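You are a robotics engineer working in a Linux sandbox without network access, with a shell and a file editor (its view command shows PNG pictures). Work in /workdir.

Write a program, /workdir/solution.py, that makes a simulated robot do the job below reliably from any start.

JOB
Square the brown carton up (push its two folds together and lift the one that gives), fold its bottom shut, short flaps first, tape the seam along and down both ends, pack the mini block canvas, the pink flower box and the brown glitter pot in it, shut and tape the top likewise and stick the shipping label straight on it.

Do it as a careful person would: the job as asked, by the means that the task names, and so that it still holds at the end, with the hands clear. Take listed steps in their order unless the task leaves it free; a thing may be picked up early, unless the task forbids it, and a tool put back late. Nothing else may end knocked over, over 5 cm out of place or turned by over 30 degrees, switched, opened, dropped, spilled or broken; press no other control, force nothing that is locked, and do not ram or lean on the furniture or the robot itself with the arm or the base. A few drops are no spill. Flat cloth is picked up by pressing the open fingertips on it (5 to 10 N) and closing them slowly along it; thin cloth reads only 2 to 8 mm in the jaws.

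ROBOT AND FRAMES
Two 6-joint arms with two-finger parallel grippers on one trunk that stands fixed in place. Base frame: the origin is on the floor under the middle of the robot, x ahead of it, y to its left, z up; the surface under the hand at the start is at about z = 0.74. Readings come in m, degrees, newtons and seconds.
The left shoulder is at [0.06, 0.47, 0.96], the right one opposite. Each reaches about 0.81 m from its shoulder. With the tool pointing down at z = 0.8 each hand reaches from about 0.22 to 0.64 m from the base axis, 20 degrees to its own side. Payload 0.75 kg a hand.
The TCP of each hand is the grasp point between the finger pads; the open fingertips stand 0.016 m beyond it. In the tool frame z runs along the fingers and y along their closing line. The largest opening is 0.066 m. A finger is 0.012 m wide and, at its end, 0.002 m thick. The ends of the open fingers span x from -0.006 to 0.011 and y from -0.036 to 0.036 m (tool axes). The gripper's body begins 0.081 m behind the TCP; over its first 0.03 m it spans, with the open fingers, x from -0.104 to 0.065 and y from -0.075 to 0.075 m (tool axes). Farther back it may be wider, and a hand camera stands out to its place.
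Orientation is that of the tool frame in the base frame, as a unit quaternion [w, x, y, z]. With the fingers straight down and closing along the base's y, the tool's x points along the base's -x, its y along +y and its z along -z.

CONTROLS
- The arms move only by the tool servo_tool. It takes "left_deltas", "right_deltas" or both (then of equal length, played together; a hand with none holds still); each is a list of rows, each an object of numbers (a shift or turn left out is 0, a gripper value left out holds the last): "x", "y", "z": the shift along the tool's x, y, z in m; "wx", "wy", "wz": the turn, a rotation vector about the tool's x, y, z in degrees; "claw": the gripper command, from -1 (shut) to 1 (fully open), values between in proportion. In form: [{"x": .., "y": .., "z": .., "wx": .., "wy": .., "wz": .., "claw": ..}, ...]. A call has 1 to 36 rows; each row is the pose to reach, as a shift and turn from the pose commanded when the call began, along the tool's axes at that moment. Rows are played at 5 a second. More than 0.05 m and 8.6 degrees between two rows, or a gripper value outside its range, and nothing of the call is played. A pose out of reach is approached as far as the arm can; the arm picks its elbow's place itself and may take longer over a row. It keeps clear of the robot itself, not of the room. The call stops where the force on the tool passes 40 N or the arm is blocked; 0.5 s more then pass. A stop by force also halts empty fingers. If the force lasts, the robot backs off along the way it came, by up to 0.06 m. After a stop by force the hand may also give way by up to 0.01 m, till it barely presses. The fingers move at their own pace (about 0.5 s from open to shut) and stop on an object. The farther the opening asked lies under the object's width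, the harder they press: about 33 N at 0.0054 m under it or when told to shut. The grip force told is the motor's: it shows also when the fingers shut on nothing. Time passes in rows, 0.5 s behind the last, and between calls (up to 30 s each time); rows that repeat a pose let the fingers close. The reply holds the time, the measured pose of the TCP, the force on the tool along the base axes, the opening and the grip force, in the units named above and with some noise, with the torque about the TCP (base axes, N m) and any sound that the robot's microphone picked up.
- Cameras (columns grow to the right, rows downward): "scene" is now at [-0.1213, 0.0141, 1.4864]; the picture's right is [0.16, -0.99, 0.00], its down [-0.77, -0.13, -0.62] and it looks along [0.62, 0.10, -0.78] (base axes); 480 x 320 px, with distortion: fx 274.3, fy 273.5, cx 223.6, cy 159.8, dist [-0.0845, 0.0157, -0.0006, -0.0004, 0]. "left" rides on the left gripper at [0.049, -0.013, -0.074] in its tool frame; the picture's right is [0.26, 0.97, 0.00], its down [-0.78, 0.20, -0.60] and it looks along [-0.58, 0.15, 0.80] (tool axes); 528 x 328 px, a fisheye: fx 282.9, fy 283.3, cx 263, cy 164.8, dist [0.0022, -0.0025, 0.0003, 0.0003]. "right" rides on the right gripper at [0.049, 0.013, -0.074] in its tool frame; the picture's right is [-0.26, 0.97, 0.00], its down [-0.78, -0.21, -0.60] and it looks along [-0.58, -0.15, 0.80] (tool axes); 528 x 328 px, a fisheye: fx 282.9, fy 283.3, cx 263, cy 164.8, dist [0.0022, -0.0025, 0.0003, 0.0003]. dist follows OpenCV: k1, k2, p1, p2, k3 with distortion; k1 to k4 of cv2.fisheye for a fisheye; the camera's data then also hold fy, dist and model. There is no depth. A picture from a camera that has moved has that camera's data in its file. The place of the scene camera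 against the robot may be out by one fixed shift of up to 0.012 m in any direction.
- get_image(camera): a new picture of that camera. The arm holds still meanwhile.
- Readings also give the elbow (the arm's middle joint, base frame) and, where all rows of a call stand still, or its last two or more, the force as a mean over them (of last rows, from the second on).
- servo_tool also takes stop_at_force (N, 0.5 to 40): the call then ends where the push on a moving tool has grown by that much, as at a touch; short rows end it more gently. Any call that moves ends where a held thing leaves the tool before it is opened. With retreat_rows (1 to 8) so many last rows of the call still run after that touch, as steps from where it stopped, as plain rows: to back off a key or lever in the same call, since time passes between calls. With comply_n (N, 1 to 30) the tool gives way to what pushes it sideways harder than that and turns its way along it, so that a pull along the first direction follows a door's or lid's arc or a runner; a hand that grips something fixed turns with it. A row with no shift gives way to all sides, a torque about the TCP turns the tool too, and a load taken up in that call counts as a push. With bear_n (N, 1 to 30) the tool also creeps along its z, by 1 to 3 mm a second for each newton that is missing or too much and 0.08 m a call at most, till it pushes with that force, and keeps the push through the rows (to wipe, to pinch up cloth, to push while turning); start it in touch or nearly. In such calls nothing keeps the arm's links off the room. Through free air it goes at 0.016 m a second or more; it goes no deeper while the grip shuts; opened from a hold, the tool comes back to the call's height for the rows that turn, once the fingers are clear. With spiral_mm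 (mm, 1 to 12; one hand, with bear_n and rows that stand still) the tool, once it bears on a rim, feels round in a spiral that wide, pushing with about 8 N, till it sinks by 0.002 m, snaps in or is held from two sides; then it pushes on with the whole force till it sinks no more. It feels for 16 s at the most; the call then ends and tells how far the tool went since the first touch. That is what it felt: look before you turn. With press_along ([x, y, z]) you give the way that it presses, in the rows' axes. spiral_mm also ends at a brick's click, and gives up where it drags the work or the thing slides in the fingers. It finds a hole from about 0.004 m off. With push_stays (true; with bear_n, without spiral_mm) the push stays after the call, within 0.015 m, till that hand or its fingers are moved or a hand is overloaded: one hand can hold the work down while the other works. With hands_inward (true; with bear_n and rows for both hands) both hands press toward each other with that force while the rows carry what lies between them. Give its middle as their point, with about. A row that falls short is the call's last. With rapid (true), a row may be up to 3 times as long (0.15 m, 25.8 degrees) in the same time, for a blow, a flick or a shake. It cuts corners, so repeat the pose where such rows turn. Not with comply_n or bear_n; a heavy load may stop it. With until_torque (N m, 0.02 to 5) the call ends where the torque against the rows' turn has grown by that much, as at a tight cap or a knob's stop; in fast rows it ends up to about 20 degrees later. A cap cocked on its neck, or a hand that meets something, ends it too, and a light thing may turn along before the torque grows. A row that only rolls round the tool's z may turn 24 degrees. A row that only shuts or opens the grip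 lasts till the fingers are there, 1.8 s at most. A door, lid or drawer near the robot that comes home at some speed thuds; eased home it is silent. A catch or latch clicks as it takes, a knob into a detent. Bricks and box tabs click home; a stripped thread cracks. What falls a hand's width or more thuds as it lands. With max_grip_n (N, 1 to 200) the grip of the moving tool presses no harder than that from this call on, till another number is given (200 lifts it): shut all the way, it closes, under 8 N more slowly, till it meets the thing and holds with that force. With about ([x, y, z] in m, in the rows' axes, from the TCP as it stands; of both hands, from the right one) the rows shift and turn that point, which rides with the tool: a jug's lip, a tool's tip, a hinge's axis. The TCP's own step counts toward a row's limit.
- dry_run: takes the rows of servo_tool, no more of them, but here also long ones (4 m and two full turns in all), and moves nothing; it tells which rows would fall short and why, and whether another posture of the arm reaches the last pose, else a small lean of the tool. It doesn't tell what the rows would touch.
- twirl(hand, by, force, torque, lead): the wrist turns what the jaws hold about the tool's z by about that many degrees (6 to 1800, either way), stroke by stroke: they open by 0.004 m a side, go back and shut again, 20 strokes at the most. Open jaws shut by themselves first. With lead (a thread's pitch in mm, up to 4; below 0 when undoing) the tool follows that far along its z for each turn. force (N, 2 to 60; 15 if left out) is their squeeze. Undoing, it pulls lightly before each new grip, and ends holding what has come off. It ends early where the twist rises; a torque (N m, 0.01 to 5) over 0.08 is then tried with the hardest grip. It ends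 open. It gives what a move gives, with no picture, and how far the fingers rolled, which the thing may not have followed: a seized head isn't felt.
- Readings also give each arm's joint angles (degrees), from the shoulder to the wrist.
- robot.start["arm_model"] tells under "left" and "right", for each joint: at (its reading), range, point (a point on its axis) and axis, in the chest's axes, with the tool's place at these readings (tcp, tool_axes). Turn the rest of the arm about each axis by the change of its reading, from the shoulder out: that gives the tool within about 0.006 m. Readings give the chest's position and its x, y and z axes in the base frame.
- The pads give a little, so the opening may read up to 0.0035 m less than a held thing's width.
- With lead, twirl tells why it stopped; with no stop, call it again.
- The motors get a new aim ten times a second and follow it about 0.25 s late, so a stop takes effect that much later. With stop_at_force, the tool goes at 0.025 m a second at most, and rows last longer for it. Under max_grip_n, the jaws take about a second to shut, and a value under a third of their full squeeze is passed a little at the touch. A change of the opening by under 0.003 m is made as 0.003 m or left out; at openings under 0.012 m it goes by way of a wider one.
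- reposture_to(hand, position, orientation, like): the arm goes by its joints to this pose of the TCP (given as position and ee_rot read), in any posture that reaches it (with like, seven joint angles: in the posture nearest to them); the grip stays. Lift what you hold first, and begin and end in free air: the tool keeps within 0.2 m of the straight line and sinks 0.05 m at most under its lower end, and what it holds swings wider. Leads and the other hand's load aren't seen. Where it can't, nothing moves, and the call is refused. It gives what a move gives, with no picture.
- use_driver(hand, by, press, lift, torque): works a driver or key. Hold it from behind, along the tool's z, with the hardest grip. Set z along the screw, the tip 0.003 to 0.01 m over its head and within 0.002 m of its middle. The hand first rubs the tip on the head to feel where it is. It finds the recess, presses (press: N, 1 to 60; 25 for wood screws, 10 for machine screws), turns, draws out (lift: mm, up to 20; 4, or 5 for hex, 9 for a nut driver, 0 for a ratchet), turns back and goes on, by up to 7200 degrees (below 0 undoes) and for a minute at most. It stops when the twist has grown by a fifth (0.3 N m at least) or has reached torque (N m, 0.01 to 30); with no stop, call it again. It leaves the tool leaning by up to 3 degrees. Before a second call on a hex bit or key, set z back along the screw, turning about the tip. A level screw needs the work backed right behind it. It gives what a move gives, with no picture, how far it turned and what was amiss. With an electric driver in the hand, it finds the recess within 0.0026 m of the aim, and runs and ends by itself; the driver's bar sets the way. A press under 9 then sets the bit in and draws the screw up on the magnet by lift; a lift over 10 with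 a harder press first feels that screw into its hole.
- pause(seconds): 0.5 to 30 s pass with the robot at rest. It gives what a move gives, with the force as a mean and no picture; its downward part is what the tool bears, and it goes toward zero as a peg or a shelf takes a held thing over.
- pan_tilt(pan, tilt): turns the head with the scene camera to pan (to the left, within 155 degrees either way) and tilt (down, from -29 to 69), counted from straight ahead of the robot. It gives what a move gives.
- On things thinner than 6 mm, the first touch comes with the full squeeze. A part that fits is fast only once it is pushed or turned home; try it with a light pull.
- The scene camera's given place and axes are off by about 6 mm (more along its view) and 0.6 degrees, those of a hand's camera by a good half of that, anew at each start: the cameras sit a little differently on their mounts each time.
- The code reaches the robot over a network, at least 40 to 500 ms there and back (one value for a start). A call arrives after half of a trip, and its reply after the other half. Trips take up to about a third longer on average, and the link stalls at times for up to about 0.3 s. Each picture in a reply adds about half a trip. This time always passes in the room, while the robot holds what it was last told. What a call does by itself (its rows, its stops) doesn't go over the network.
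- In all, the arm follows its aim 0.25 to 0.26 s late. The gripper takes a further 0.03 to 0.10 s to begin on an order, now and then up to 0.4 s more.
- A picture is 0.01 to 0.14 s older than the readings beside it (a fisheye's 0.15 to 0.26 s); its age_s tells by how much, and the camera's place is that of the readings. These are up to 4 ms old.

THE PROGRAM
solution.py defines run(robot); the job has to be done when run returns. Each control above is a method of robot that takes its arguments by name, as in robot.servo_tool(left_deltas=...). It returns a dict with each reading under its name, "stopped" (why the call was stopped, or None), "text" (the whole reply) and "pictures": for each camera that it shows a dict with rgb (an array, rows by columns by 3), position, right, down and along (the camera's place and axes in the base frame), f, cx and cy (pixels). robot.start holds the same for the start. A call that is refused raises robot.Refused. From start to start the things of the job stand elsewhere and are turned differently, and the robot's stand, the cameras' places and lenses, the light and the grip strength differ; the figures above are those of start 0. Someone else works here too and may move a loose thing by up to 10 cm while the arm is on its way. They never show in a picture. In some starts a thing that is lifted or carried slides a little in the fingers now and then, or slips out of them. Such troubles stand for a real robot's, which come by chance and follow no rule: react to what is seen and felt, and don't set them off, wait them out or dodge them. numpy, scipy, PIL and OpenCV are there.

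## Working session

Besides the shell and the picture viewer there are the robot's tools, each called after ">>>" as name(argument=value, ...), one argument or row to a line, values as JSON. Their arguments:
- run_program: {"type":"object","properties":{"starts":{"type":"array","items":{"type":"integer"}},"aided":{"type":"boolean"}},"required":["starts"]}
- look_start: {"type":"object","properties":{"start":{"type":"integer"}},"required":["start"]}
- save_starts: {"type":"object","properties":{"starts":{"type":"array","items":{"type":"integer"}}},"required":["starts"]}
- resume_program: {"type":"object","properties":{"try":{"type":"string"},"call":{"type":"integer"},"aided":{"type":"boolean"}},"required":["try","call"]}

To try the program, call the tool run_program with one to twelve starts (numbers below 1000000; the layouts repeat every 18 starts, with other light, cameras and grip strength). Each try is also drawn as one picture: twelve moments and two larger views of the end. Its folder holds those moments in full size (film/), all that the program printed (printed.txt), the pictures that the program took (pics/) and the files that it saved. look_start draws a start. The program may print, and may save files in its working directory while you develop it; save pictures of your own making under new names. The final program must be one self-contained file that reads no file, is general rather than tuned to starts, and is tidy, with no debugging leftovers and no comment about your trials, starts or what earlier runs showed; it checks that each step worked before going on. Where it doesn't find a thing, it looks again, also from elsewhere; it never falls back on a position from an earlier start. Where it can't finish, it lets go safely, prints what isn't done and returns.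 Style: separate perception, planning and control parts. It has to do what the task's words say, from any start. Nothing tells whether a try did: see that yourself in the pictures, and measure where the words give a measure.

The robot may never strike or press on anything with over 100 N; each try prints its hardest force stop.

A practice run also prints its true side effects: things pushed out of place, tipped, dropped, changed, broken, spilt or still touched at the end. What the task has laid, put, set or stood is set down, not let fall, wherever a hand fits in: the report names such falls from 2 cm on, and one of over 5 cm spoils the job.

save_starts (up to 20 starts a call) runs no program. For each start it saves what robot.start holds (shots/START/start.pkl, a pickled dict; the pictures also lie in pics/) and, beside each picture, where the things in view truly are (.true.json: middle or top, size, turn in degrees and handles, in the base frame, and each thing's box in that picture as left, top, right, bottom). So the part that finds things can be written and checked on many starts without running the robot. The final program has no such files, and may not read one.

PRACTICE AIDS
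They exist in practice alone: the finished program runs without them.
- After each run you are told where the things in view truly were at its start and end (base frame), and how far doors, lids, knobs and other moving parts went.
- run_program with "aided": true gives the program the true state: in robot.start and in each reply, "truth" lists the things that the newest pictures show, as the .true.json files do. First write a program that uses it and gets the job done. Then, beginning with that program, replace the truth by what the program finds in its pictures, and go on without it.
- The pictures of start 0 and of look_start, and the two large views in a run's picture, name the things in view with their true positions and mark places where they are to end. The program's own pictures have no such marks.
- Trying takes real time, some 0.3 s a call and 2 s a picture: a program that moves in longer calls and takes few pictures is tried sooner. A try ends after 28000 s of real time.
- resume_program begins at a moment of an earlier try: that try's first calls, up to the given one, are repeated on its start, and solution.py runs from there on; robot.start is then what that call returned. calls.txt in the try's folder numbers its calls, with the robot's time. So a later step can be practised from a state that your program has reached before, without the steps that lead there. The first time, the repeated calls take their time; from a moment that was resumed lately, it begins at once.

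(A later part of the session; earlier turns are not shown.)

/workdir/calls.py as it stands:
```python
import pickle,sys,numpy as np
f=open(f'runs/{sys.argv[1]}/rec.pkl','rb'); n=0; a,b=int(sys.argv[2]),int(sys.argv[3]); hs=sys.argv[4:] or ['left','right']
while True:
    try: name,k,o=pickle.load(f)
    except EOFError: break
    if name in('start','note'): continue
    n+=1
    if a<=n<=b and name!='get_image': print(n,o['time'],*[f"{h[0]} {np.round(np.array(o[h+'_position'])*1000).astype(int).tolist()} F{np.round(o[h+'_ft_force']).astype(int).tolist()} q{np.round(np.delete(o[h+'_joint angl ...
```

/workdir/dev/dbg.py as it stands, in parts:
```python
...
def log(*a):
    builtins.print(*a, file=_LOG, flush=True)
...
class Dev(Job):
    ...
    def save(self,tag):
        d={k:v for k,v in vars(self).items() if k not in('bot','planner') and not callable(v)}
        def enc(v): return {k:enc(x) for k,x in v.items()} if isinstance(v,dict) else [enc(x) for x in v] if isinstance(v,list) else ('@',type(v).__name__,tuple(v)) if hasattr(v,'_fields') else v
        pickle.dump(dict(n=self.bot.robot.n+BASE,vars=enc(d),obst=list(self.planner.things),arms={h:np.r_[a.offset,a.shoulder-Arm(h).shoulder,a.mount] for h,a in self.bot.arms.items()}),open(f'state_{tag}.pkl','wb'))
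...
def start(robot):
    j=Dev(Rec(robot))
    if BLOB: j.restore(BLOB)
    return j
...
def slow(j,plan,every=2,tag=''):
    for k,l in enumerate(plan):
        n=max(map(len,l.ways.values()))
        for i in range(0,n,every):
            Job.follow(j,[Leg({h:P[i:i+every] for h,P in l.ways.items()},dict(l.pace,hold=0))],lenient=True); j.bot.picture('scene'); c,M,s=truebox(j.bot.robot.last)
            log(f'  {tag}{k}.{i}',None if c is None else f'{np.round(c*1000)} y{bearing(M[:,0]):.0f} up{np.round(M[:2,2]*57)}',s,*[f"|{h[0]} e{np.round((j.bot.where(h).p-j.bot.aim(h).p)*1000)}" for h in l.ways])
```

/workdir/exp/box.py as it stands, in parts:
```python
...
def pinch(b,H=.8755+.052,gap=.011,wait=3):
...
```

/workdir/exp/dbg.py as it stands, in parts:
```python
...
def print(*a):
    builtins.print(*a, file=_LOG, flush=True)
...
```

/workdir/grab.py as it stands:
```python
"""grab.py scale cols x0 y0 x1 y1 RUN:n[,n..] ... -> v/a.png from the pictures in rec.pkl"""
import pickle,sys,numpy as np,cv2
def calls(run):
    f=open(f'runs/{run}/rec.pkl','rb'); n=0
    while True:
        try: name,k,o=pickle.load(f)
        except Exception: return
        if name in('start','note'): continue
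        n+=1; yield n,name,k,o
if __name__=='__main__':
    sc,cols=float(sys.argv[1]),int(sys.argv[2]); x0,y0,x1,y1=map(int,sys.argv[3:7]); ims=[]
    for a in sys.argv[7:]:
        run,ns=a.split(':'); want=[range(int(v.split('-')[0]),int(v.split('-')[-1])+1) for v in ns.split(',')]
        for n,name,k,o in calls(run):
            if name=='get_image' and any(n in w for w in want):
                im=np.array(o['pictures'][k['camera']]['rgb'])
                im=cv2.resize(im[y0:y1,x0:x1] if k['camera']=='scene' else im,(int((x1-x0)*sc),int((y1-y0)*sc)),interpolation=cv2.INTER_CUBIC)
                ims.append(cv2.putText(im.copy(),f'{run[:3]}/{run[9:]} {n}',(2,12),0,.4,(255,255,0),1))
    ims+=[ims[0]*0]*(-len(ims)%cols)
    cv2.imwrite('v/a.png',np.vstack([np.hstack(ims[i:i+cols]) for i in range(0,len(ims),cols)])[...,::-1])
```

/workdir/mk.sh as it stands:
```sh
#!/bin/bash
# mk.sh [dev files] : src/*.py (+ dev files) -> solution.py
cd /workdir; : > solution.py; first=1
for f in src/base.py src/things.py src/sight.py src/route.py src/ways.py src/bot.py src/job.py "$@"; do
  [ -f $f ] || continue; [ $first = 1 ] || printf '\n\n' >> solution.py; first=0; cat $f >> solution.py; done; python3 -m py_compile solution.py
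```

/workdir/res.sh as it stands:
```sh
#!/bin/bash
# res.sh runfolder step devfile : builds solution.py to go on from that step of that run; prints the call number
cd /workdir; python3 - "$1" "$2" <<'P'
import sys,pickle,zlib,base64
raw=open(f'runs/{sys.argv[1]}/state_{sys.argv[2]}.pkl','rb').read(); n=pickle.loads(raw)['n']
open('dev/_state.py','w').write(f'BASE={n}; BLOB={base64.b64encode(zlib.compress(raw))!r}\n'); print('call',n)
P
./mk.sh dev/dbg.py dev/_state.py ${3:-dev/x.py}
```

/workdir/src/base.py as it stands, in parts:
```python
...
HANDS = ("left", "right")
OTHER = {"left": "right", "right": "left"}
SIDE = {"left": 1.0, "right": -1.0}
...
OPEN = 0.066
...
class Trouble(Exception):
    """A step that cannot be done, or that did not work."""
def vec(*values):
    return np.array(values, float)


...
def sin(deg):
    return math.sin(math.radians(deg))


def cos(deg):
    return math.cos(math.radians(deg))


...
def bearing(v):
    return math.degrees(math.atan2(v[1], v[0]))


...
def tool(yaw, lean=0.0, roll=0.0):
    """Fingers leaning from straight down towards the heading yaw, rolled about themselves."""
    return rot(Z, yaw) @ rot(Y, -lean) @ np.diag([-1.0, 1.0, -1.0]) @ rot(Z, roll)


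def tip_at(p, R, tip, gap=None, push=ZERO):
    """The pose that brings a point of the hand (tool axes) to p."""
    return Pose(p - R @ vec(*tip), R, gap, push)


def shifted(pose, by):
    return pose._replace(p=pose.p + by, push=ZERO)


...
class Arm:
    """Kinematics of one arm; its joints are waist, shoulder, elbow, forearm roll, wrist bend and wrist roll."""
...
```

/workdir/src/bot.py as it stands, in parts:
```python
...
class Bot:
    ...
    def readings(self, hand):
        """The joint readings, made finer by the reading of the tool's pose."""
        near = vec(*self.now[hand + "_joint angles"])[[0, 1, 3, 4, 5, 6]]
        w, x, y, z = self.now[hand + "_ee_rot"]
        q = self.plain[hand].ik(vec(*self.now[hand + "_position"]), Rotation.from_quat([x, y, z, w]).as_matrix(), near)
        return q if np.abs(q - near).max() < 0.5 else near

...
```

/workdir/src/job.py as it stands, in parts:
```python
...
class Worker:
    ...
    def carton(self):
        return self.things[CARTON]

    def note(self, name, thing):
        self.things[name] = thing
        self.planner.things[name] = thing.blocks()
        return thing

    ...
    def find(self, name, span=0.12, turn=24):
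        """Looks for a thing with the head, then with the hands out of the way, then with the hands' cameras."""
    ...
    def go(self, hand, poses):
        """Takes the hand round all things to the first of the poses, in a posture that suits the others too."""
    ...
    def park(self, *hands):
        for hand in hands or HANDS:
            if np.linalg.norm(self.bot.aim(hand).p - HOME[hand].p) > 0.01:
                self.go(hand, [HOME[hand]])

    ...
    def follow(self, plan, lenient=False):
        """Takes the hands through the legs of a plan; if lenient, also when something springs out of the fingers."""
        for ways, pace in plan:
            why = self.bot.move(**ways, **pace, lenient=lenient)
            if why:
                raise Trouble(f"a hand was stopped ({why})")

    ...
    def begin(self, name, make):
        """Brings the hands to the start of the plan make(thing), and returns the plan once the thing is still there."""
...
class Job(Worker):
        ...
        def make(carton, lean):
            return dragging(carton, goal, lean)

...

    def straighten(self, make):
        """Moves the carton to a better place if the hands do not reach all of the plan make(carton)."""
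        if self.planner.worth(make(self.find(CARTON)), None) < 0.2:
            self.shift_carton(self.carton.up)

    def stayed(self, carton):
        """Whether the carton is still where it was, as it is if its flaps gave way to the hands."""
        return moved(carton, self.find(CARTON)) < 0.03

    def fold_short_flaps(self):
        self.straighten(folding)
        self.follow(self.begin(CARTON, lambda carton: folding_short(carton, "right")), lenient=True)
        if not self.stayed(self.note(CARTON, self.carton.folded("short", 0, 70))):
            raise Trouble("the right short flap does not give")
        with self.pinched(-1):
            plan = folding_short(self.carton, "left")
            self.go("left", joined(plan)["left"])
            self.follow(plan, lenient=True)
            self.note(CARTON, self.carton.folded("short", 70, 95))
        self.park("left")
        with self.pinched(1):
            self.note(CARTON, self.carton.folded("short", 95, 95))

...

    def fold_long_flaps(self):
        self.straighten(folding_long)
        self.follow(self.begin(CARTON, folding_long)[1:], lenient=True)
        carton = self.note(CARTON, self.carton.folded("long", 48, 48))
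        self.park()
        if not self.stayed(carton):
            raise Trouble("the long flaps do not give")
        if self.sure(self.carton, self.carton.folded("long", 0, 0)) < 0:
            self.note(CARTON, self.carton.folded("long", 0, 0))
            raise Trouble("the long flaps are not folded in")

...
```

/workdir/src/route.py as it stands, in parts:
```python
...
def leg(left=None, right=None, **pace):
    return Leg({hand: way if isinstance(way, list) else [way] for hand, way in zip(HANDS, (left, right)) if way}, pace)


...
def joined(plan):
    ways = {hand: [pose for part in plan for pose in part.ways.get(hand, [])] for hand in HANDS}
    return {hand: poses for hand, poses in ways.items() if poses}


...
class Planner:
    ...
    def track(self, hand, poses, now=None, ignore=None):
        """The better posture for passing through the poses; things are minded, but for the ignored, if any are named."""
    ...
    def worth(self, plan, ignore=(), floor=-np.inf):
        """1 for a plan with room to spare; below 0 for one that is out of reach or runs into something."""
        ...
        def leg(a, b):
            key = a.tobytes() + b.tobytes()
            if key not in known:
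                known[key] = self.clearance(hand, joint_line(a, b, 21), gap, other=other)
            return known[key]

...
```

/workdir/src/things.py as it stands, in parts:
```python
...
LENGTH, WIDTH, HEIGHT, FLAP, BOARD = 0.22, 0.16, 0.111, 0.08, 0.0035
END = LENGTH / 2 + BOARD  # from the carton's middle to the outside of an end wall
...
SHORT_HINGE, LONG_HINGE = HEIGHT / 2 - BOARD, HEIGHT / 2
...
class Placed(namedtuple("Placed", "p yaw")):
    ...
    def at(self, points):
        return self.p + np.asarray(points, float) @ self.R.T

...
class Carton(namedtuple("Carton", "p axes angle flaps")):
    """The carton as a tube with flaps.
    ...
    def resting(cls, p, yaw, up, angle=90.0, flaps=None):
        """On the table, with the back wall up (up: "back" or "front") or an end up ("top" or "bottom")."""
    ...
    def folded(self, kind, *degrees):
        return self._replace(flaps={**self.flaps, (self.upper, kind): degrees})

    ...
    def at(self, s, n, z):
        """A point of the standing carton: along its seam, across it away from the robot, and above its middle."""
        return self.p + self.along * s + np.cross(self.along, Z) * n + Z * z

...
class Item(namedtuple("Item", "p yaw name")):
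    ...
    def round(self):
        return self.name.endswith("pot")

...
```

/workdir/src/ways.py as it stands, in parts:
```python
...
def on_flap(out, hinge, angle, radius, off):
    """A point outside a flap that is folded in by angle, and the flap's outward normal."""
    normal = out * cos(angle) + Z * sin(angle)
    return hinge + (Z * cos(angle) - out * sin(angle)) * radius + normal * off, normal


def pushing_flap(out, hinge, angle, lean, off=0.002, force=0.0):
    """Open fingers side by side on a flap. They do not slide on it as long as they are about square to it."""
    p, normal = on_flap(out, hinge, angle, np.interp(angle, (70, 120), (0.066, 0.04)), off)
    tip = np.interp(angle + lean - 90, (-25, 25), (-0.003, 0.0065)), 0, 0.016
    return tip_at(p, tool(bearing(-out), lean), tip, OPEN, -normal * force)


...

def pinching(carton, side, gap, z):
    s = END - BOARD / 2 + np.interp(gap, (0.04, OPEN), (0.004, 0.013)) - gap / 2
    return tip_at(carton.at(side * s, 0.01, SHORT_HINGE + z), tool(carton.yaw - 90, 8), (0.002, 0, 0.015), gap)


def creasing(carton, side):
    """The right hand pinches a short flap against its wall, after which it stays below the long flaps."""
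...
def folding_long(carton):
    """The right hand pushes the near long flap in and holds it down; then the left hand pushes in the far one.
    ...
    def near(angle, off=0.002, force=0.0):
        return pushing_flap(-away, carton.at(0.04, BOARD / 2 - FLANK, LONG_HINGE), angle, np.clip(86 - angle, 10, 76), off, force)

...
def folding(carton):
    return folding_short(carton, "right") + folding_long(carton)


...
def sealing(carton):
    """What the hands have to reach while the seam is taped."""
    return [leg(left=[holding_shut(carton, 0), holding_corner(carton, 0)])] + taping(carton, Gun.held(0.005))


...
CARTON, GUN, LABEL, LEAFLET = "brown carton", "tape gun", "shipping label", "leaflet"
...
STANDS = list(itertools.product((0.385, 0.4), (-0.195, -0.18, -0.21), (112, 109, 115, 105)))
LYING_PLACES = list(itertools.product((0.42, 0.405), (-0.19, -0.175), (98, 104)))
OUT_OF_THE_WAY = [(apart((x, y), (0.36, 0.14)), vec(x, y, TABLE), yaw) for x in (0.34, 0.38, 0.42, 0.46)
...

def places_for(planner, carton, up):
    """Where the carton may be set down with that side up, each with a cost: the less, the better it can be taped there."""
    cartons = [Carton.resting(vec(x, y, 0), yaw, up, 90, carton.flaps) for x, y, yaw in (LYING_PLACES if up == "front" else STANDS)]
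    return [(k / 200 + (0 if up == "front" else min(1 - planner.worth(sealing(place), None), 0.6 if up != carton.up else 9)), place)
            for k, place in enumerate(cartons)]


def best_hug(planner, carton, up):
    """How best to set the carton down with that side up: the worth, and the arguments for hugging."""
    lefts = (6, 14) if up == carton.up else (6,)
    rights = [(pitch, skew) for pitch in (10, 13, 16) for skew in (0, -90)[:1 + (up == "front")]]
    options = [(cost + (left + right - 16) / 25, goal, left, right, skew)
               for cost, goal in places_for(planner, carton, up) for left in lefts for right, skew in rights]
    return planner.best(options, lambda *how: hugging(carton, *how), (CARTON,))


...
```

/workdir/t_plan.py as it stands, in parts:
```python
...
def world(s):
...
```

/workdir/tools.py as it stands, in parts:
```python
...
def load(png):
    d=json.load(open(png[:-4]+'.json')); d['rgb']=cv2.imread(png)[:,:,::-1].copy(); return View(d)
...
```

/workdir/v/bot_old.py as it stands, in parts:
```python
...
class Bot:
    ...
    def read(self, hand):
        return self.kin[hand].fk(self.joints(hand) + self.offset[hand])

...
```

View /workdir/v/a.png

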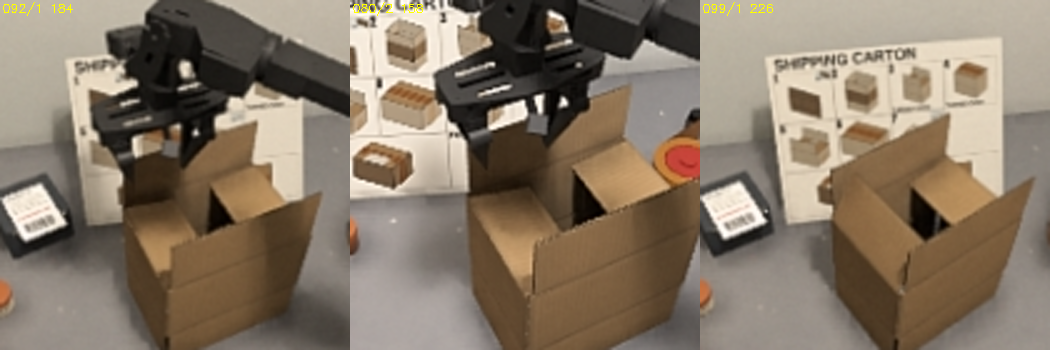

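```bash
cd /workdir
python3 - <<'E'
import re
s=open('src/ways.py').read()
a=s.index('def pushing_flap'); b=s.index('def pinching')
s=s[:a]+'''def pushing_flap(out, hinge, angle, radius, lean, off=0.002, force=0.0):
    """Open fingers side by side on a flap. They do not slide on it as long as they are about square to it."""
    p, normal = on_flap(out, hinge, angle, radius, off)
    tip = np.interp(angle + lean - 90, (-25, 25), (0.0065, -0.003)), 0, 0.016
    return tip_at(p, tool(bearing(-out), lean), tip, OPEN, -normal * force)


def flap_force(angle):
    return np.interp(angle, (0, 15, 60, 110), (0, 2.5, 4, 7))


def counter_force(angle):
    """What the other hand has to bear of the push on a flap."""
    return flap_force(angle) * max(0.0, cos(angle) - 0.2 * sin(angle))


def folding_short(carton, hand):
    """A hand pushes in the short flap on its side, the left one first; the other hand holds against it near its own hinge."""
    out, angles = carton.along * SIDE[hand], range(0, 111, 5)

    def pushing(angle, off=0.002, force=0.0):
        lean = np.interp(angle, (0, 10, 42), (78, 75, 48)) if hand == "right" else 48
        radius = np.interp(angle, (57, 90, 110), (0.064, 0.045, 0.04))
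        return pushing_flap(out, carton.at(SIDE[hand] * (END - BOARD / 2), 0, SHORT_HINGE), angle, radius, lean, off, force)

    def holding(off, force=0.0):
        radius, lean = (0.033, 79) if hand == "left" else (-0.012, 48)
        return pushing_flap(-out, carton.at(-SIDE[hand] * END, 0, SHORT_HINGE), 0, radius, lean, off, force)

    def hands(pushes, holds, **pace):
        return leg(**{hand: pushes, OTHER[hand]: holds}, **pace)

    return [hands(pushing(0, 0.03), holding(0.03)), hands(pushing(0), holding(0), step=0.01, hold=1),
            hands([pushing(a, force=flap_force(a)) for a in angles], [holding(0, counter_force(a)) for a in angles], step=0.01, hold=2),
            leg(**{hand: [pushing(a) for a in range(110, 39, -14)]}, step=0.015),
            hands(shifted(pushing(40), (out + Z) * 0.06), holding(0.035))]


'''+s[b:]
s=s.replace('''LONG_HINGE), angle, np.clip(86 - angle, 10, 76), off, force)''','''LONG_HINGE), angle, 0.064, np.clip(86 - angle, 10, 76), off, force)''')
s=s.replace('''    return folding_short(carton, "right") + folding_long(carton)''','''    return folding_short(carton, "left") + folding_short(carton, "right")''')
open('src/ways.py','w').write(s)
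s=open('src/job.py').read()
a=s.index('    def fold_short_flaps'); b=s.index('    def fold_long_flaps')
s=s[:a]+'''    def fold_short_flaps(self):
        self.straighten(folding)
        for hand, angles in zip(HANDS, ((55, 0), (55, 55))):
            self.follow(self.begin(CARTON, lambda carton: folding_short(carton, hand)), lenient=True)
            if not self.stayed(self.note(CARTON, self.carton.folded("short", *angles))):
                raise Trouble(f"the {hand} short flap does not give")
        self.park("left")
        for side in (-1, 1):
            self.follow(self.begin(CARTON, lambda carton: creasing(carton, side))[1:], lenient=True)
        self.note(CARTON, self.carton.folded("short", 95, 95))

'''+s[b:]
open('src/job.py','w').write(s)
E
cat > t_flap.py <<'E'
import os; os.system('./mk.sh')
from t_plan import *
import pickle
W,pl=world(0)
print(tool(0,48).round(2))
shut={(1,'short'):(0,0),(1,'long'):(0,0),(-1,'short'):(95,95),(-1,'long'):(90,90)}
for run in (None,'099_start0','099_start1'):
 if run: pl.arms={h:Arm(h,e) for h,e in pickle.load(open(f'runs/{run}/state_fold_short_flaps.pkl','rb'))['arms'].items()}
 for up,fl in (('bottom',None),('top',shut))[:1 if run else 2]:
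  for x,y,yaw in ((.385,-.195,112),(.385,-.18,105),(.4,-.21,115),(.37,-.17,100)):
    c=Carton.resting(vec(x,y,0),yaw,up,90,fl)
    print(up,x,y,yaw,end='')
    for nm,plan in (('sR',folding_short(c,'right')),('sL',folding_short(c,'left')),('L',folding_long(c)),('T',sealing(c))):
        print('  ',nm,*[f'{(t:=pl.track(h,P)).margin:.0f}/b{np.abs(np.array(t.joints)[:,4]).min():.0f}' for h,P in joined(plan).items()],end=' |')
    print()
E
python3 t_flap.py
```

```text
[[-0.67  0.    0.74]
 [ 0.    1.    0.  ]
 [-0.74  0.   -0.67]]
bottom 0.385 -0.195 112   sR 40/b14 19/b78 |   sL 33/b21 19/b103 |   L 17/b46 29/b36 |   T 18/b14 10/b22 |
bottom 0.385 -0.18 105   sR 40/b20 26/b71 |   sL 35/b24 26/b96 |   L 15/b47 35/b45 |   T 11/b20 -52/b32 |
bottom 0.4 -0.21 115   sR 37/b15 14/b83 |   sL 28/b24 15/b107 |   L 15/b44 25/b29 |   T 15/b17 6/b18 |
bottom 0.37 -0.17 100   sR 40/b25 31/b65 |   sL 37/b27 31/b91 |   L 18/b46 37/b52 |   T 8/b23 -97/b42 |
top 0.385 -0.195 112   sR 24/b5 23/b70 |   sL 27/b12 24/b99 |   L 11/b42 15/b28 |   T 12/b6 10/b13 |
top 0.385 -0.18 105   sR 34/b15 30/b64 |   sL 28/b16 31/b92 |   L 9/b43 22/b35 |   T 6/b14 -37/b25 |
top 0.4 -0.21 115   sR 30/b4 19/b75 |   sL 23/b14 19/b103 |   L 9/b40 11/b22 |   T 7/b7 14/b5 |
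top 0.37 -0.17 100   sR 35/b20 31/b58 |   sL 30/b20 26/b87 |   L 11/b43 26/b42 |   T 4/b19 -81/b36 |
bottom 0.385 -0.195 112   sR 40/b14 21/b79 |   sL 34/b21 21/b103 |   L 18/b46 28/b36 |   T 19/b14 7/b23 |
bottom 0.385 -0.18 105   sR 40/b20 28/b72 |   sL 35/b24 28/b96 |   L 16/b47 35/b45 |   T 12/b19 -49/b32 |
bottom 0.4 -0.21 115   sR 38/b15 16/b83 |   sL 29/b24 17/b108 |   L 16/b44 23/b29 |   T 16/b16 4/b19 |
bottom 0.37 -0.17 100   sR 40/b25 33/b66 |   sL 37/b26 33/b91 |   L 19/b45 37/b52 |   T 10/b23 -93/b43 |
bottom 0.385 -0.195 112   sR 40/b14 18/b78 |   sL 33/b21 19/b103 |   L 17/b46 29/b36 |   T 18/b14 10/b23 |
bottom 0.385 -0.18 105   sR 40/b20 25/b71 |   sL 34/b24 26/b96 |   L 15/b47 35/b45 |   T 10/b19 -55/b33 |
bottom 0.4 -0.21 115   sR 37/b15 14/b83 |   sL 28/b24 14/b107 |   L 15/b44 25/b29 |   T 15/b17 8/b18 |
bottom 0.37 -0.17 100   sR 40/b24 30/b65 |   sL 36/b27 31/b91 |   L 17/b45 37/b52 |   T 8/b23 -100/b43 |
```

```bash
cd /workdir && python3 - <<'E'
s=open('src/ways.py').read()
s=s.replace("(-25, 25), (0.0065, -0.003))","(-25, 25), (-0.003, 0.0065))")
s=s.replace('''lean = np.interp(angle, (0, 10, 42), (78, 75, 48)) if hand == "right" else 48''','''lean = np.interp(angle, (0, 10, 42), (78, 75, 48)) if hand == "right" else 44''')
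s=s.replace("np.interp(angle, (57, 90, 110), (0.064, 0.045, 0.04))","np.interp(angle, (58, 82, 110), (0.064, 0.042, 0.038))")
s=s.replace("else (-0.012, 48)","else (-0.012, 38)")
open('src/ways.py','w').write(s)
E
cat > dev/x2.py <<'E'
TRIES=1
def run(robot):
    j=start(robot)
    for hand, angles in zip(HANDS, ((55, 0), (55, 55))):
        plan=j.begin(CARTON, lambda carton: folding_short(carton, hand))
        j.follow(plan[:2]); slow(j,plan[2:3],4,hand[0]); j.follow(plan[3:],lenient=True)
        j.note(CARTON, j.carton.folded("short", *angles))
    j.park("left")
    for side in (-1, 1):
        j.follow(j.begin(CARTON, lambda carton: creasing(carton, side))[1:], lenient=True)
    j.note(CARTON, j.carton.folded("short", 95, 95)); j.save('fold_long_flaps')
    plan=j.begin(CARTON, folding_long); j.follow(plan[1:3]); slow(j,plan[3:6],4,'L'); j.follow(plan[6:],lenient=True); j.note(CARTON, j.carton.folded("long", 48, 48)); j.park(); j.find(CARTON); j.save('tape')
E
./res.sh 099_start0 fold_short_flaps dev/x2.py; ls runs | tail -3; cat last.sh
```

```text
call 120
098_start1
099_start0
099_start1
#!/bin/bash
cd /workdir; R=$(ls runs | tail -1); grep -v "^   see" runs/$R/log.txt | grep -v "held thing left" | cut -c1-190 | sed 's/  */ /g;s/\. / /g;s/\.\]/]/g;s/\[ /[/g'
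```

>>> resume_program(
  try="099_start0",
  call=120,
  aided=true,
)

```text
start 0: the program crashed; ended at 261 s after 27 calls; force stops 0; side effects: none; picture: runs/100_start0/film.png
truly, at the start (base frame, m): brown carton middle [0.422, -0.118, 0.742], turned -86.0 degrees; mini block canvas middle [0.333, 0.07, 0.757], turned -72.0 degrees; brown carton inside top [0.373, -0.122, 0.823], turned -86.0 degrees; pink flower box middle [0.364, 0.203, 0.757], turned -141.0 degrees; brown glitter pot middle [0.497, 0.037, 0.76], turned -92.0 degrees; shipping label middle [0.49, 0.184, 0.815], turned -94.0 degrees; label feeder middle [0.516, 0.182, 0.777], turned -94.0 degrees; brown carton back bottom flap middle [0.339, -0.285, 0.751], turned to 0.0 degrees (shut 90.0, open 0.0); brown carton left bottom flap middle [0.328, -0.095, 0.748], turned to 0.0 degrees (shut 90.0, open 0.0); brown carton back wall middle [0.435, -0.278, 0.751], turned to 178.0 degrees (shut 90.0, open 0.0); brown carton left wall middle [0.42, -0.088, 0.748], turned to 2.0 degrees (shut 90.0, open 0.0); brown carton front bottom flap middle [0.326, -0.125, 0.742], turned to 0.0 degrees (shut 90.0, open 0.0); brown carton back top flap middle [0.531, -0.27, 0.751], turned to 0.0 degrees (shut 90.0, open 0.0); brown carton left top flap middle [0.512, -0.081, 0.748], turned to 0.0 degrees (shut 90.0, open 0.0); brown carton front top flap middle [0.518, -0.111, 0.742], turned to 0.0 degrees (shut 90.0, open 0.0); carton leaflet middle [0.728, -0.132, 0.873], turned -94.0 degrees
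truly, at the end (base frame, m): brown carton middle [0.264, -0.242, 0.876], turned -36.0 degrees; mini block canvas middle [0.384, 0.318, 0.757], turned 71.0 degrees; pink flower box middle [0.364, 0.203, 0.757], turned -141.0 degrees; brown glitter pot middle [0.497, 0.037, 0.76], turned -92.0 degrees; shipping label middle [0.49, 0.184, 0.815], turned -94.0 degrees; brown carton right bottom flap middle [0.425, -0.267, 0.969], turned to 2.6 degrees (shut 90.0, open 0.0); brown carton left wall middle [0.246, -0.137, 0.876], turned to 64.1 degrees (shut 90.0, open 0.0); brown carton left bottom flap middle [0.247, -0.14, 0.969], turned to 5.7 degrees (shut 90.0, open 0.0); brown carton right wall middle [0.426, -0.268, 0.876], turned to 64.1 degrees (shut 90.0, open 0.0); brown carton left top flap middle [0.246, -0.137, 0.784], turned to -0.0 degrees (shut 90.0, open 0.0); brown carton back bottom flap middle [0.407, -0.163, 0.973], turned to 0.2 degrees (shut 90.0, open 0.0); brown carton front bottom flap middle [0.264, -0.243, 0.973], turned to -1.4 degrees (shut 90.0, open 0.0); brown carton back wall middle [0.407, -0.163, 0.876], turned to 115.9 degrees (shut 90.0, open 0.0); brown carton front top flap middle [0.264, -0.243, 0.78], turned to -0.4 degrees (shut 90.0, open 0.0); brown carton right top flap middle [0.426, -0.269, 0.784], turned to -0.0 degrees (shut 90.0, open 0.0); brown carton back top flap middle [0.407, -0.163, 0.78], turned to 0.2 degrees (shut 90.0, open 0.0)
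truly, parts that move: brown carton back bottom flap turns from 90 (shut) to 0 (open) degrees: 0 at the start, -3.6 to 0.2 on the way, 0.2 at the end; brown carton left bottom flap turns from 90 (shut) to 0 (open) degrees: 0 at the start, 0 to 18 on the way, 5.7 at the end; brown carton back wall turns from 90 (shut) to 0 (open) degrees: 178 at the start, 45 to 178 on the way, 115.9 at the end; brown carton left wall turns from 90 (shut) to 0 (open) degrees: 2 at the start, 2 to 135 on the way, 64.1 at the end; brown carton front bottom flap turns from 90 (shut) to 0 (open) degrees: 0 at the start, -4.9 to 0 on the way, -1.4 at the end; brown carton back top flap turns from 90 (shut) to 0 (open) degrees: 0 at the start, 0 to 0.2 on the way, 0.2 at the end; brown carton left top flap turns from 90 (shut) to 0 (open) degrees: 0 at the start, 0 to 0 on the way, -0 at the end; brown carton front top flap turns from 90 (shut) to 0 (open) degrees: 0 at the start, -0.4 to 0.4 on the way, -0.4 at the end
Traceback (most recent call last):
  File "solution.py", line 2342, in run
    plan=j.begin(CARTON, lambda carton: folding_short(carton, hand))
  File "solution.py", line 1743, in begin
    self.approach(plan)
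    ~~~~~~~~~~~~~^^^^^^
  File "solution.py", line 1722, in approach
    self.go(hand, poses)
    ~~~~~~~^^^^^^^^^^^^^
  File "solution.py", line 1713, in go
    raise Trouble(f"the {hand} hand does not get to {np.round(poses[0].p, 2)}")
<run_path>.Trouble: the right hand does not get to [ 0.47 -0.28  0.99]
```

```bash
cd /workdir && R=$(ls runs | tail -1); cat runs/$R/log.txt | grep -v "held thing left" | cut -c1-190 | sed 's/  */ /g;s/\. / /g;s/\.\]/]/g;s/\[ /[/g'
```

```text
 see n=1 carton [0.387 -0.181] 106 s0.82 err[-0 4 -1] -0 tilt0 bw=92 lw=88 rw=88
 see n=4 carton [0.386 -0.182] 106 s0.78 err[-1 4 -1] 0 tilt0 bw=92 lw=88 rw=88
 l0.0 [366 -197 877] y115 up[0 -0] bw=104 lBf=8 lw=76 rw=76 |l e[-2 0 -0] |r e[-2 -0 -1]
 l0.4 [369 -212 876] y115 up[0 -1] bw=110 lBf=14 lw=70 rBf=11 rw=70 |l e[-6 1 -5] |r e[3 -10 -1]
 l0.8 [372 -229 877] y118 up[0 -1] bw=112 lBf=18 lw=68 rBf=15 rw=68 |l e[-12 1 -9] |r e[10 -21 -1]
 l0.12 [341 -227 877] y131 up[0 -2] bw=126 lw=54 rw=54 |l e[-6 2 -10] |r e[2 -1 0]
 l0.16 [341 -224 876] y131 up[0 -2] bw=125 lw=55 rw=55 |l e[-2 7 -7] |r e[1 -0 0]
 l0.20 [341 -224 876] y131 up[0 -2] bw=125 lw=55 rw=55 |l e[-1 9 -10] |r e[1 -0 0]
 see n=21 carton [0.342 -0.198] 147 s0.51 err[4 5 -0] 12 tilt1 bw=116 lw=64 rw=64
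 !! call 23 STOP short
 !! call 24 STOP short
 !! call 25 STOP short
 !! call 26 STOP short
 !! call 27 STOP short
```

```bash
cd /workdir && python3 grab.py 2.4 3 120 50 340 220 100_start0:4-10; python3 calls.py 100_start0 3 13
```

```text
3 235.3 l [347 -30 1012] F[-4 6 0] q[55 18 87 29 34 -32] g65 r [433 -339 962] F[-10 1 2] q[-8 28 103 68 98 -139] g66 
5 236.4 l [350 -29 1013] F[0 0 2] q[55 18 87 28 34 -31] g65 r [434 -338 963] F[-9 2 2] q[-8 28 102 68 98 -139] g66 
6 237.8 l [358 -54 1011] F[-8 11 -3] q[56 23 79 25 36 -28] g65 r [426 -311 963] F[12 -1 -5] q[-4 27 105 70 95 -139] g66 
7 239.3 l [359 -72 1009] F[-10 14 -3] q[56 26 74 24 37 -27] g65 r [426 -310 963] F[8 -4 -4] q[-4 27 105 70 95 -139] g66 
9 240.8 l [362 -93 997] F[-12 20 -1] q[57 31 68 23 39 -24] g65 r [431 -321 963] F[4 -7 -6] q[-6 27 105 70 95 -139] g66 
11 242.3 l [360 -111 981] F[-15 25 2] q[58 36 63 22 41 -24] g65 r [438 -332 962] F[6 -11 -6] q[-8 27 105 70 95 -138] g66 
13 243.9 l [368 -107 958] F[9 -16 1] q[58 37 66 24 37 -25] g65 r [430 -312 964] F[10 -1 -4] q[-5 27 105 70 95 -139] g66 
```

View /workdir/v/a.png

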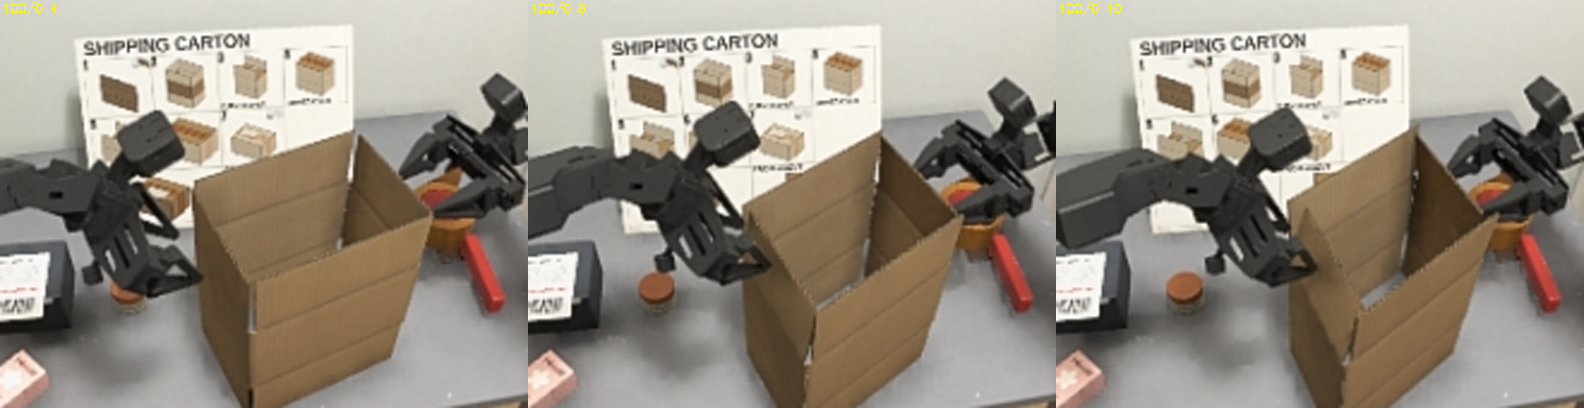

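```bash
cd /workdir
python3 - <<'E'
s=open('src/ways.py').read()
s=s.replace('''    """A hand pushes in the short flap on its side, the left one first; the other hand holds against it near its own hinge."""
    out, angles = carton.along * SIDE[hand], range(0, 111, 5)
''','''    """A hand pushes in the short flap on its side, the left one first; the other hand holds against it near its own hinge.

    Until its bottom is taped the carton would shear if the fingers slid, so both hands begin square to the card.
    """
    out, angles = carton.along * SIDE[hand], range(0, 111, 5)
    level = {"right": 81, "left": 81 if carton.up == "bottom" else 40}
''')
s=s.replace('''lean = np.interp(angle, (0, 10, 42), (78, 75, 48)) if hand == "right" else 44''','''lean = np.interp(angle, (8, 45), (level[hand], 45))''')
s=s.replace('''        radius, lean = (0.033, 79) if hand == "left" else (-0.012, 38)
        return pushing_flap(-out, carton.at(-SIDE[hand] * END, 0, SHORT_HINGE), 0, radius, lean, off, force)''','''        hinge = carton.at(-SIDE[hand] * END, 0, SHORT_HINGE)
        return pushing_flap(-out, hinge, 0, 0.028 if hand == "left" else -0.012, level[OTHER[hand]], off, force)''')
s=s.replace("(0, 15, 60, 110), (0, 2.5, 4, 7))","(0, 15, 60, 110), (0, 4, 4, 7))")
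open('src/ways.py','w').write(s)
s=open('t_flap.py').read()
s=s.replace("for x,y,yaw in ((.385,-.195,112),(.385,-.18,105),(.4,-.21,115),(.37,-.17,100)):","for x,y,yaw in ((.385,-.195,112),(.4,-.21,115)) if fl else ((.385,-.18,105),(.385,-.18,100),(.4,-.18,100),(.385,-.195,100),(.385,-.18,95),(.4,-.17,90)):").replace("(None,'099_start0','099_start1')","(None,)")
open('t_flap.py','w').write(s)
E
python3 t_flap.py | tail -8; cat t_hug.py
```

```text
bottom 0.385 -0.18 105   sR 36/b44 24/b70 |   sL 13/b17 26/b97 |   L 15/b47 35/b44 |   T 11/b20 -52/b32 |
bottom 0.385 -0.18 100   sR 35/b46 28/b66 |   sL 19/b24 29/b93 |   L 11/b47 36/b49 |   T -23/b25 -86/b39 |
bottom 0.4 -0.18 100   sR 34/b46 28/b67 |   sL 20/b26 29/b94 |   L 4/b49 36/b48 |   T -38/b27 -90/b37 |
bottom 0.385 -0.195 100   sR 33/b44 26/b68 |   sL 17/b24 28/b95 |   L 6/b48 36/b48 |   T -36/b26 -65/b37 |
bottom 0.385 -0.18 95   sR 33/b49 31/b62 |   sL 24/b31 32/b90 |   L 6/b48 37/b54 |   T -54/b32 -119/b46 |
bottom 0.4 -0.17 90   sR 30/b53 36/b58 |   sL 26/b40 33/b86 |   L -22/b51 38/b58 |   T -94/b40 -172/b53 |
top 0.385 -0.195 112   sR 32/b14 22/b69 |   sL 26/b18 23/b100 |   L 11/b42 14/b28 |   T 12/b6 10/b13 |
top 0.4 -0.21 115   sR 29/b16 17/b74 |   sL 22/b21 18/b104 |   L 9/b40 10/b22 |   T 7/b7 14/b5 |
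import os,sys; os.chdir('/tmp'); sys.path.insert(0,'/workdir')
from solution import *
pl=Planner({h:Arm(h) for h in HANDS})
shut={(1,'short'):0,(1,'long'):0,(-1,'short'):95,(-1,'long'):90}
opn={k:0 for k in shut}
def lim(h,poses):
    t=pl.track(h,poses); J=np.array(t.joints); a=Arm(h)
    m=np.minimum(J-a.LOW,a.HIGH-J); i,k=np.unravel_index(m.argmin(),m.shape)
    return f'{t.margin:.0f} j{k} {J[i,k]:.0f} @{i/len(J):.2f}'
if __name__=='__main__':
  for up,nx,fl,yaws,gy in (('back','bottom',opn,(80,90,100),(105,112)),('bottom','front',shut,(100,108,117),(90,98,104)),('front','top',shut,(90,98,104),(105,112))):
    for yaw in yaws:
        c=Carton.resting(vec(.4,-.185,0),yaw,up,90,fl)
        for g in gy:
            goal=Carton.resting(vec(.42 if nx=='front' else .385,-.19,0),g,nx,90,fl)
            print(up,yaw,g,'| L',lim('left',joined(hugging(c,goal,10))['left']),'| R',*[lim('right',joined(hugging(c,goal,p))['right'])+' |' for p in (10,16)])
```

```bash
cd /workdir && python3 - <<'E'
s=open('src/ways.py').read()
s=s.replace('''LYING_PLACES =''','''FOLDING_STANDS = list(itertools.product((0.385, 0.4), (-0.185, -0.17), (99, 96, 102)))
LYING_PLACES =''')
a=s.index('def places_for'); b=s.index('def best_hug')
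s=s[:a]+'''def places_for(planner, carton, up):
    """Where the carton may be set down with that side up, each with a cost: the less, the better it can be worked on there."""
    places, work = (FOLDING_STANDS, folding) if min(carton.flaps[-1, "short"]) < 90 else (STANDS, sealing)
    cartons = [Carton.resting(vec(x, y, 0), yaw, up, 90, carton.flaps) for x, y, yaw in (LYING_PLACES if up == "front" else places)]
    return [(k / 200 + (0 if up == "front" else min(1 - planner.worth(work(place), None), 0.6 if up != carton.up else 9)), place)
            for k, place in enumerate(cartons)]


'''+s[b:]
open('src/ways.py','w').write(s)
s=open('src/job.py').read()
s=s.replace("self.straighten(folding_long)","self.straighten(lambda carton: folding_long(carton), sealing)")
s=s.replace('''    def straighten(self, make):
        """Moves the carton to a better place if the hands do not reach all of the plan make(carton)."""
        if self.planner.worth(make(self.find(CARTON)), None) < 0.2:
''','''    def straighten(self, *makes):
        """Moves the carton to a better place if the hands do not reach all of the plans make(carton)."""
        carton = self.find(CARTON)
        if min(self.planner.worth(make(carton), None) for make in makes) < 0.2:
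''').replace("lambda carton: folding_long(carton), sealing","folding_long, sealing")
open('src/job.py','w').write(s)
s=open('dev/x2.py').read()
s=s.replace("    plan=j.begin(CARTON, folding_long)","    j.straighten(folding_long,sealing); j.save('L'); plan=j.begin(CARTON, folding_long)")
s=s.replace("def run(robot):\n    j=start(robot)\n","def run(robot):\n    try: go(start(robot))\n    except Exception: log(traceback.format_exc()[-300:])\ndef go(j):\n")
open('dev/x2.py','w').write(s)
E
cat > all.sh <<'E'
#!/bin/bash
cd /workdir; R=${1:-$(ls runs | tail -1)}; grep -v "held thing left" runs/$R/log.txt | sed 's/  */ /g;s/\. / /g;s/\.\]/]/g;s/\[ /[/g;s/ [br]w=[0-9]*//g;s/ tilt0//;s/; the commanded.*//;s/ (the readings.*//;s/stopped in //' | cut -c1-170
E
chmod +x all.sh; ./res.sh 099_start0 fold_short_flaps dev/x2.py
```

```text
call 120
```

>>> resume_program(
  try="099_start0",
  call=120,
  aided=true,
)

```text
start 0: the program ran to its end; ended at 361 s after 97 calls; force stops 0; side effects: none; picture: runs/101_start0/film.png
truly, at the start (base frame, m): brown carton middle [0.422, -0.118, 0.742], turned -86.0 degrees; mini block canvas middle [0.333, 0.07, 0.757], turned -72.0 degrees; brown carton inside top [0.373, -0.122, 0.823], turned -86.0 degrees; pink flower box middle [0.364, 0.203, 0.757], turned -141.0 degrees; brown glitter pot middle [0.497, 0.037, 0.76], turned -92.0 degrees; shipping label middle [0.49, 0.184, 0.815], turned -94.0 degrees; label feeder middle [0.516, 0.182, 0.777], turned -94.0 degrees; brown carton back bottom flap middle [0.339, -0.285, 0.751], turned to 0.0 degrees (shut 90.0, open 0.0); brown carton left bottom flap middle [0.328, -0.095, 0.748], turned to 0.0 degrees (shut 90.0, open 0.0); brown carton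 back wall middle [0.435, -0.278, 0.751], turned to 178.0 degrees (shut 90.0, open 0.0); brown carton left wall middle [0.42, -0.088, 0.748], turned to 2.0 degrees (shut 90.0, open 0.0); brown carton front bottom flap middle [0.326, -0.125, 0.742], turned to 0.0 degrees (shut 90.0, open 0.0); brown carton back top flap middle [0.531, -0.27, 0.751], turned to 0.0 degrees (shut 90.0, open 0.0); brown carton left top flap middle [0.512, -0.081, 0.748], turned to 0.0 degrees (shut 90.0, open 0.0); brown carton front top flap middle [0.518, -0.111, 0.742], turned to 0.0 degrees (shut 90.0, open 0.0); carton leaflet middle [0.728, -0.132, 0.873], turned -94.0 degrees
truly, at the end (base frame, m): brown carton middle [0.315, -0.218, 0.876], turned -65.0 degrees; mini block canvas middle [0.384, 0.318, 0.757], turned 71.0 degrees; brown carton inside top [0.389, -0.184, 0.926], turned -65.0 degrees; pink flower box middle [0.364, 0.203, 0.757], turned -141.0 degrees; brown glitter pot middle [0.497, 0.037, 0.76], turned -92.0 degrees; shipping label middle [0.49, 0.184, 0.815], turned -94.0 degrees; brown carton right wall middle [0.437, -0.288, 0.876], turned to 87.6 degrees (shut 90.0, open 0.0); brown carton right bottom flap middle [0.422, -0.251, 0.922], turned to 98.5 degrees (shut 90.0, open 0.0); brown carton front bottom flap middle [0.344, -0.204, 0.957], turned to 53.0 degrees (shut 90.0, open 0.0); label feeder middle [0.516, 0.182, 0.777], turned -94.0 degrees; brown carton right top flap middle [0.437, -0.288, 0.784], turned to -0.0 degrees (shut 90.0, open 0.0); red tape gun middle [0.531, -0.47, 0.769], turned -4.0 degrees; brown carton back bottom flap middle [0.438, -0.168, 0.959], turned to 48.7 degrees (shut 90.0, open 0.0); brown carton front top flap middle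 [0.315, -0.218, 0.78], turned to 0.6 degrees (shut 90.0, open 0.0); brown carton left bottom flap middle [0.359, -0.122, 0.924], turned to 96.2 degrees (shut 90.0, open 0.0); brown carton left wall middle [0.344, -0.085, 0.876], turned to 87.6 degrees (shut 90.0, open 0.0)
truly, parts that move: brown carton back bottom flap turns from 90 (shut) to 0 (open) degrees: 0 at the start, -1.6 to 90.5 on the way, 48.7 at the end; brown carton left bottom flap turns from 90 (shut) to 0 (open) degrees: 0 at the start, 0 to 167.2 on the way, 96.2 at the end; brown carton back wall turns from 90 (shut) to 0 (open) degrees: 178 at the start, 91 to 178 on the way, 92.4 at the end; brown carton left wall turns from 90 (shut) to 0 (open) degrees: 2 at the start, 2 to 89 on the way, 87.6 at the end; brown carton front bottom flap turns from 90 (shut) to 0 (open) degrees: 0 at the start, -1.1 to 90.4 on the way, 53 at the end; brown carton back top flap turns from 90 (shut) to 0 (open) degrees: 0 at the start, -0.1 to 2.4 on the way, 1.4 at the end; brown carton left top flap turns from 90 (shut) to 0 (open) degrees: 0 at the start, 0 to 0 on the way, 0 at the end; brown carton front top flap turns from 90 (shut) to 0 (open) degrees: 0 at the start, -0.4 to 1.8 on the way, 0.6 at the end
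```

```bash
cd /workdir && ./all.sh
```

```text
 see n=1 carton [0.386 -0.181] 106 s0.82 err[-1 4 -1] 0
 see n=5 carton [0.386 -0.182] 106 s0.78 err[-1 4 -1] 0 lw=88
 l0.0 [387 -186 877] y107 up[0 -0] lBf=14 lw=89 |l e[-3 1 -0] |r e[-1 0 -2]
 l0.4 [386 -187 877] y107 up[0 0] lBf=34 lw=89 |l e[-0 2 -1] |r e[-2 0 -1]
 l0.8 [386 -187 876] y107 up[0 -0] lBf=58 lw=89 |l e[-1 3 -4] |r e[-2 0 -1]
 l0.12 [387 -182 879] y108 up[0 -1] lBf=81 lw=88 |l e[-1 1 -2] |r e[-3 2 -1]
 l0.16 [387 -184 877] y108 up[0 -0] lBf=104 lw=88 |l e[-3 3 -4] |r e[-2 1 -1]
 l0.20 [380 -157 895] y108 up[3 -11] lBf=118 lw=87 |l e[-2 7 -9] |r e[-2 1 -1]
 see n=22 carton [0.387 -0.178] 108 s0.78 err[-1 5 -1] 0 lBf=62 lw=88
 see n=25 carton [0.387 -0.178] 108 s0.80 err[-1 5 -1] 0 lBf=62 lw=88
 r0.0 [388 -182 877] y109 up[0 -0] lBf=62 lw=88 rBf=15 |l e[-1 1 1] |r e[1 -2 -2]
 r0.4 [390 -182 876] y110 up[0 0] lBf=62 lw=87 rBf=35 |l e[-1 0 1] |r e[1 -3 -3]
 r0.8 [392 -181 876] y110 up[0 0] lBf=62 lw=87 rBf=55 |l e[-1 1 1] |r e[3 -5 -2]
 r0.12 [391 -182 876] y110 up[0 0] lBf=62 lw=87 rBf=81 |l e[-0 0 1] |r e[-2 5 -2]
 r0.16 [391 -182 876] y110 up[0 0] lBf=62 lw=88 rBf=106 |l e[-0 0 0] |r e[-1 2 -6]
 r0.20 [396 -202 890] y110 up[-3 8] lBf=62 lw=87 rBf=118 |l e[-0 0 0] |r e[-0 -3 -8]
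 see n=43 carton [0.393 -0.184] 109 s0.83 err[1 3 -1] -0 lBf=62 lw=87 rBf=62
 see n=45 carton [0.393 -0.184] 109 s0.82 err[1 3 -1] -0 lBf=62 lw=87 rBf=62
 see n=54 carton [0.388 -0.191] 113 s0.83 err[1 3 -1] 0 lBf=62 lw=87 rBf=130
 see n=56 carton [0.388 -0.192] 113 s0.79 err[1 2 -1] 1 lBf=62 lw=87 rBf=130
 see n=64 carton [0.385 -0.187] 114 s0.77 err[-0 3 -1] 1 lBf=99 lw=88 rBf=98
 see n=65 carton [0.384 -0.187] 114 s0.77 err[-0 3 -1] 1 lBf=99 lw=88 rBf=98
 see n=68 carton [0.386 -0.188] 114 s0.67 err[1 2 -1] 1 lBf=99 lw=88 rBf=98
 L0.0 [389 -188 876] y113 up[-0 0] bBf=7 fBf=13 lBf=99 lw=88 rBf=98 |l e[1 2 -2] |r e[-2 0 -2]
 L0.4 [390 -186 876] y114 up[0 0] bBf=7 fBf=32 lBf=96 lw=88 rBf=98 |l e[1 3 -2] |r e[-2 1 0]
 L0.8 [390 -186 876] y114 up[0 0] bBf=6 fBf=53 lBf=96 lw=88 rBf=98 |l e[2 3 -2] |r e[-2 2 0]
 L0.12 [389 -187 876] y114 up[-0 0] fBf=76 lBf=96 lw=88 rBf=98 |l e[3 3 -2] |r e[-2 2 -2]
 L0.16 [389 -187 876] y114 up[-0 0] fBf=90 lBf=96 lw=88 rBf=98 |l e[3 4 -2] |r e[-4 1 0]
 L1.0 [391 -186 876] y114 up[-0 0] fBf=90 lBf=96 lw=88 rBf=98 |l e[0 -0 1] |r e[-2 1 1]
 L2.0 [391 -186 876] y114 up[-0 0] bBf=13 fBf=90 lBf=96 lw=88 rBf=98 |l e[9 6 2]
 L2.4 [391 -186 876] y114 up[-0 0] bBf=28 fBf=90 lBf=96 lw=88 rBf=98 |l e[14 9 5]
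 L2.8 [391 -186 876] y114 up[-0 0] bBf=51 fBf=90 lBf=96 lw=88 rBf=98 |l e[13 8 6]
 L2.12 [391 -186 876] y114 up[-0 0] bBf=90 fBf=90 lBf=96 lw=88 rBf=98 |l e[-12 -4 -10]
 L2.16 [391 -186 876] y114 up[-0 0] bBf=90 fBf=90 lBf=96 lw=88 rBf=98 |l e[-7 -4 0]
 see n=97 carton [0.39 -0.183] 115 s0.79 err[-1 3 -1] 1 bBf=49 fBf=53 lBf=96 lw=88 rBf=98
```

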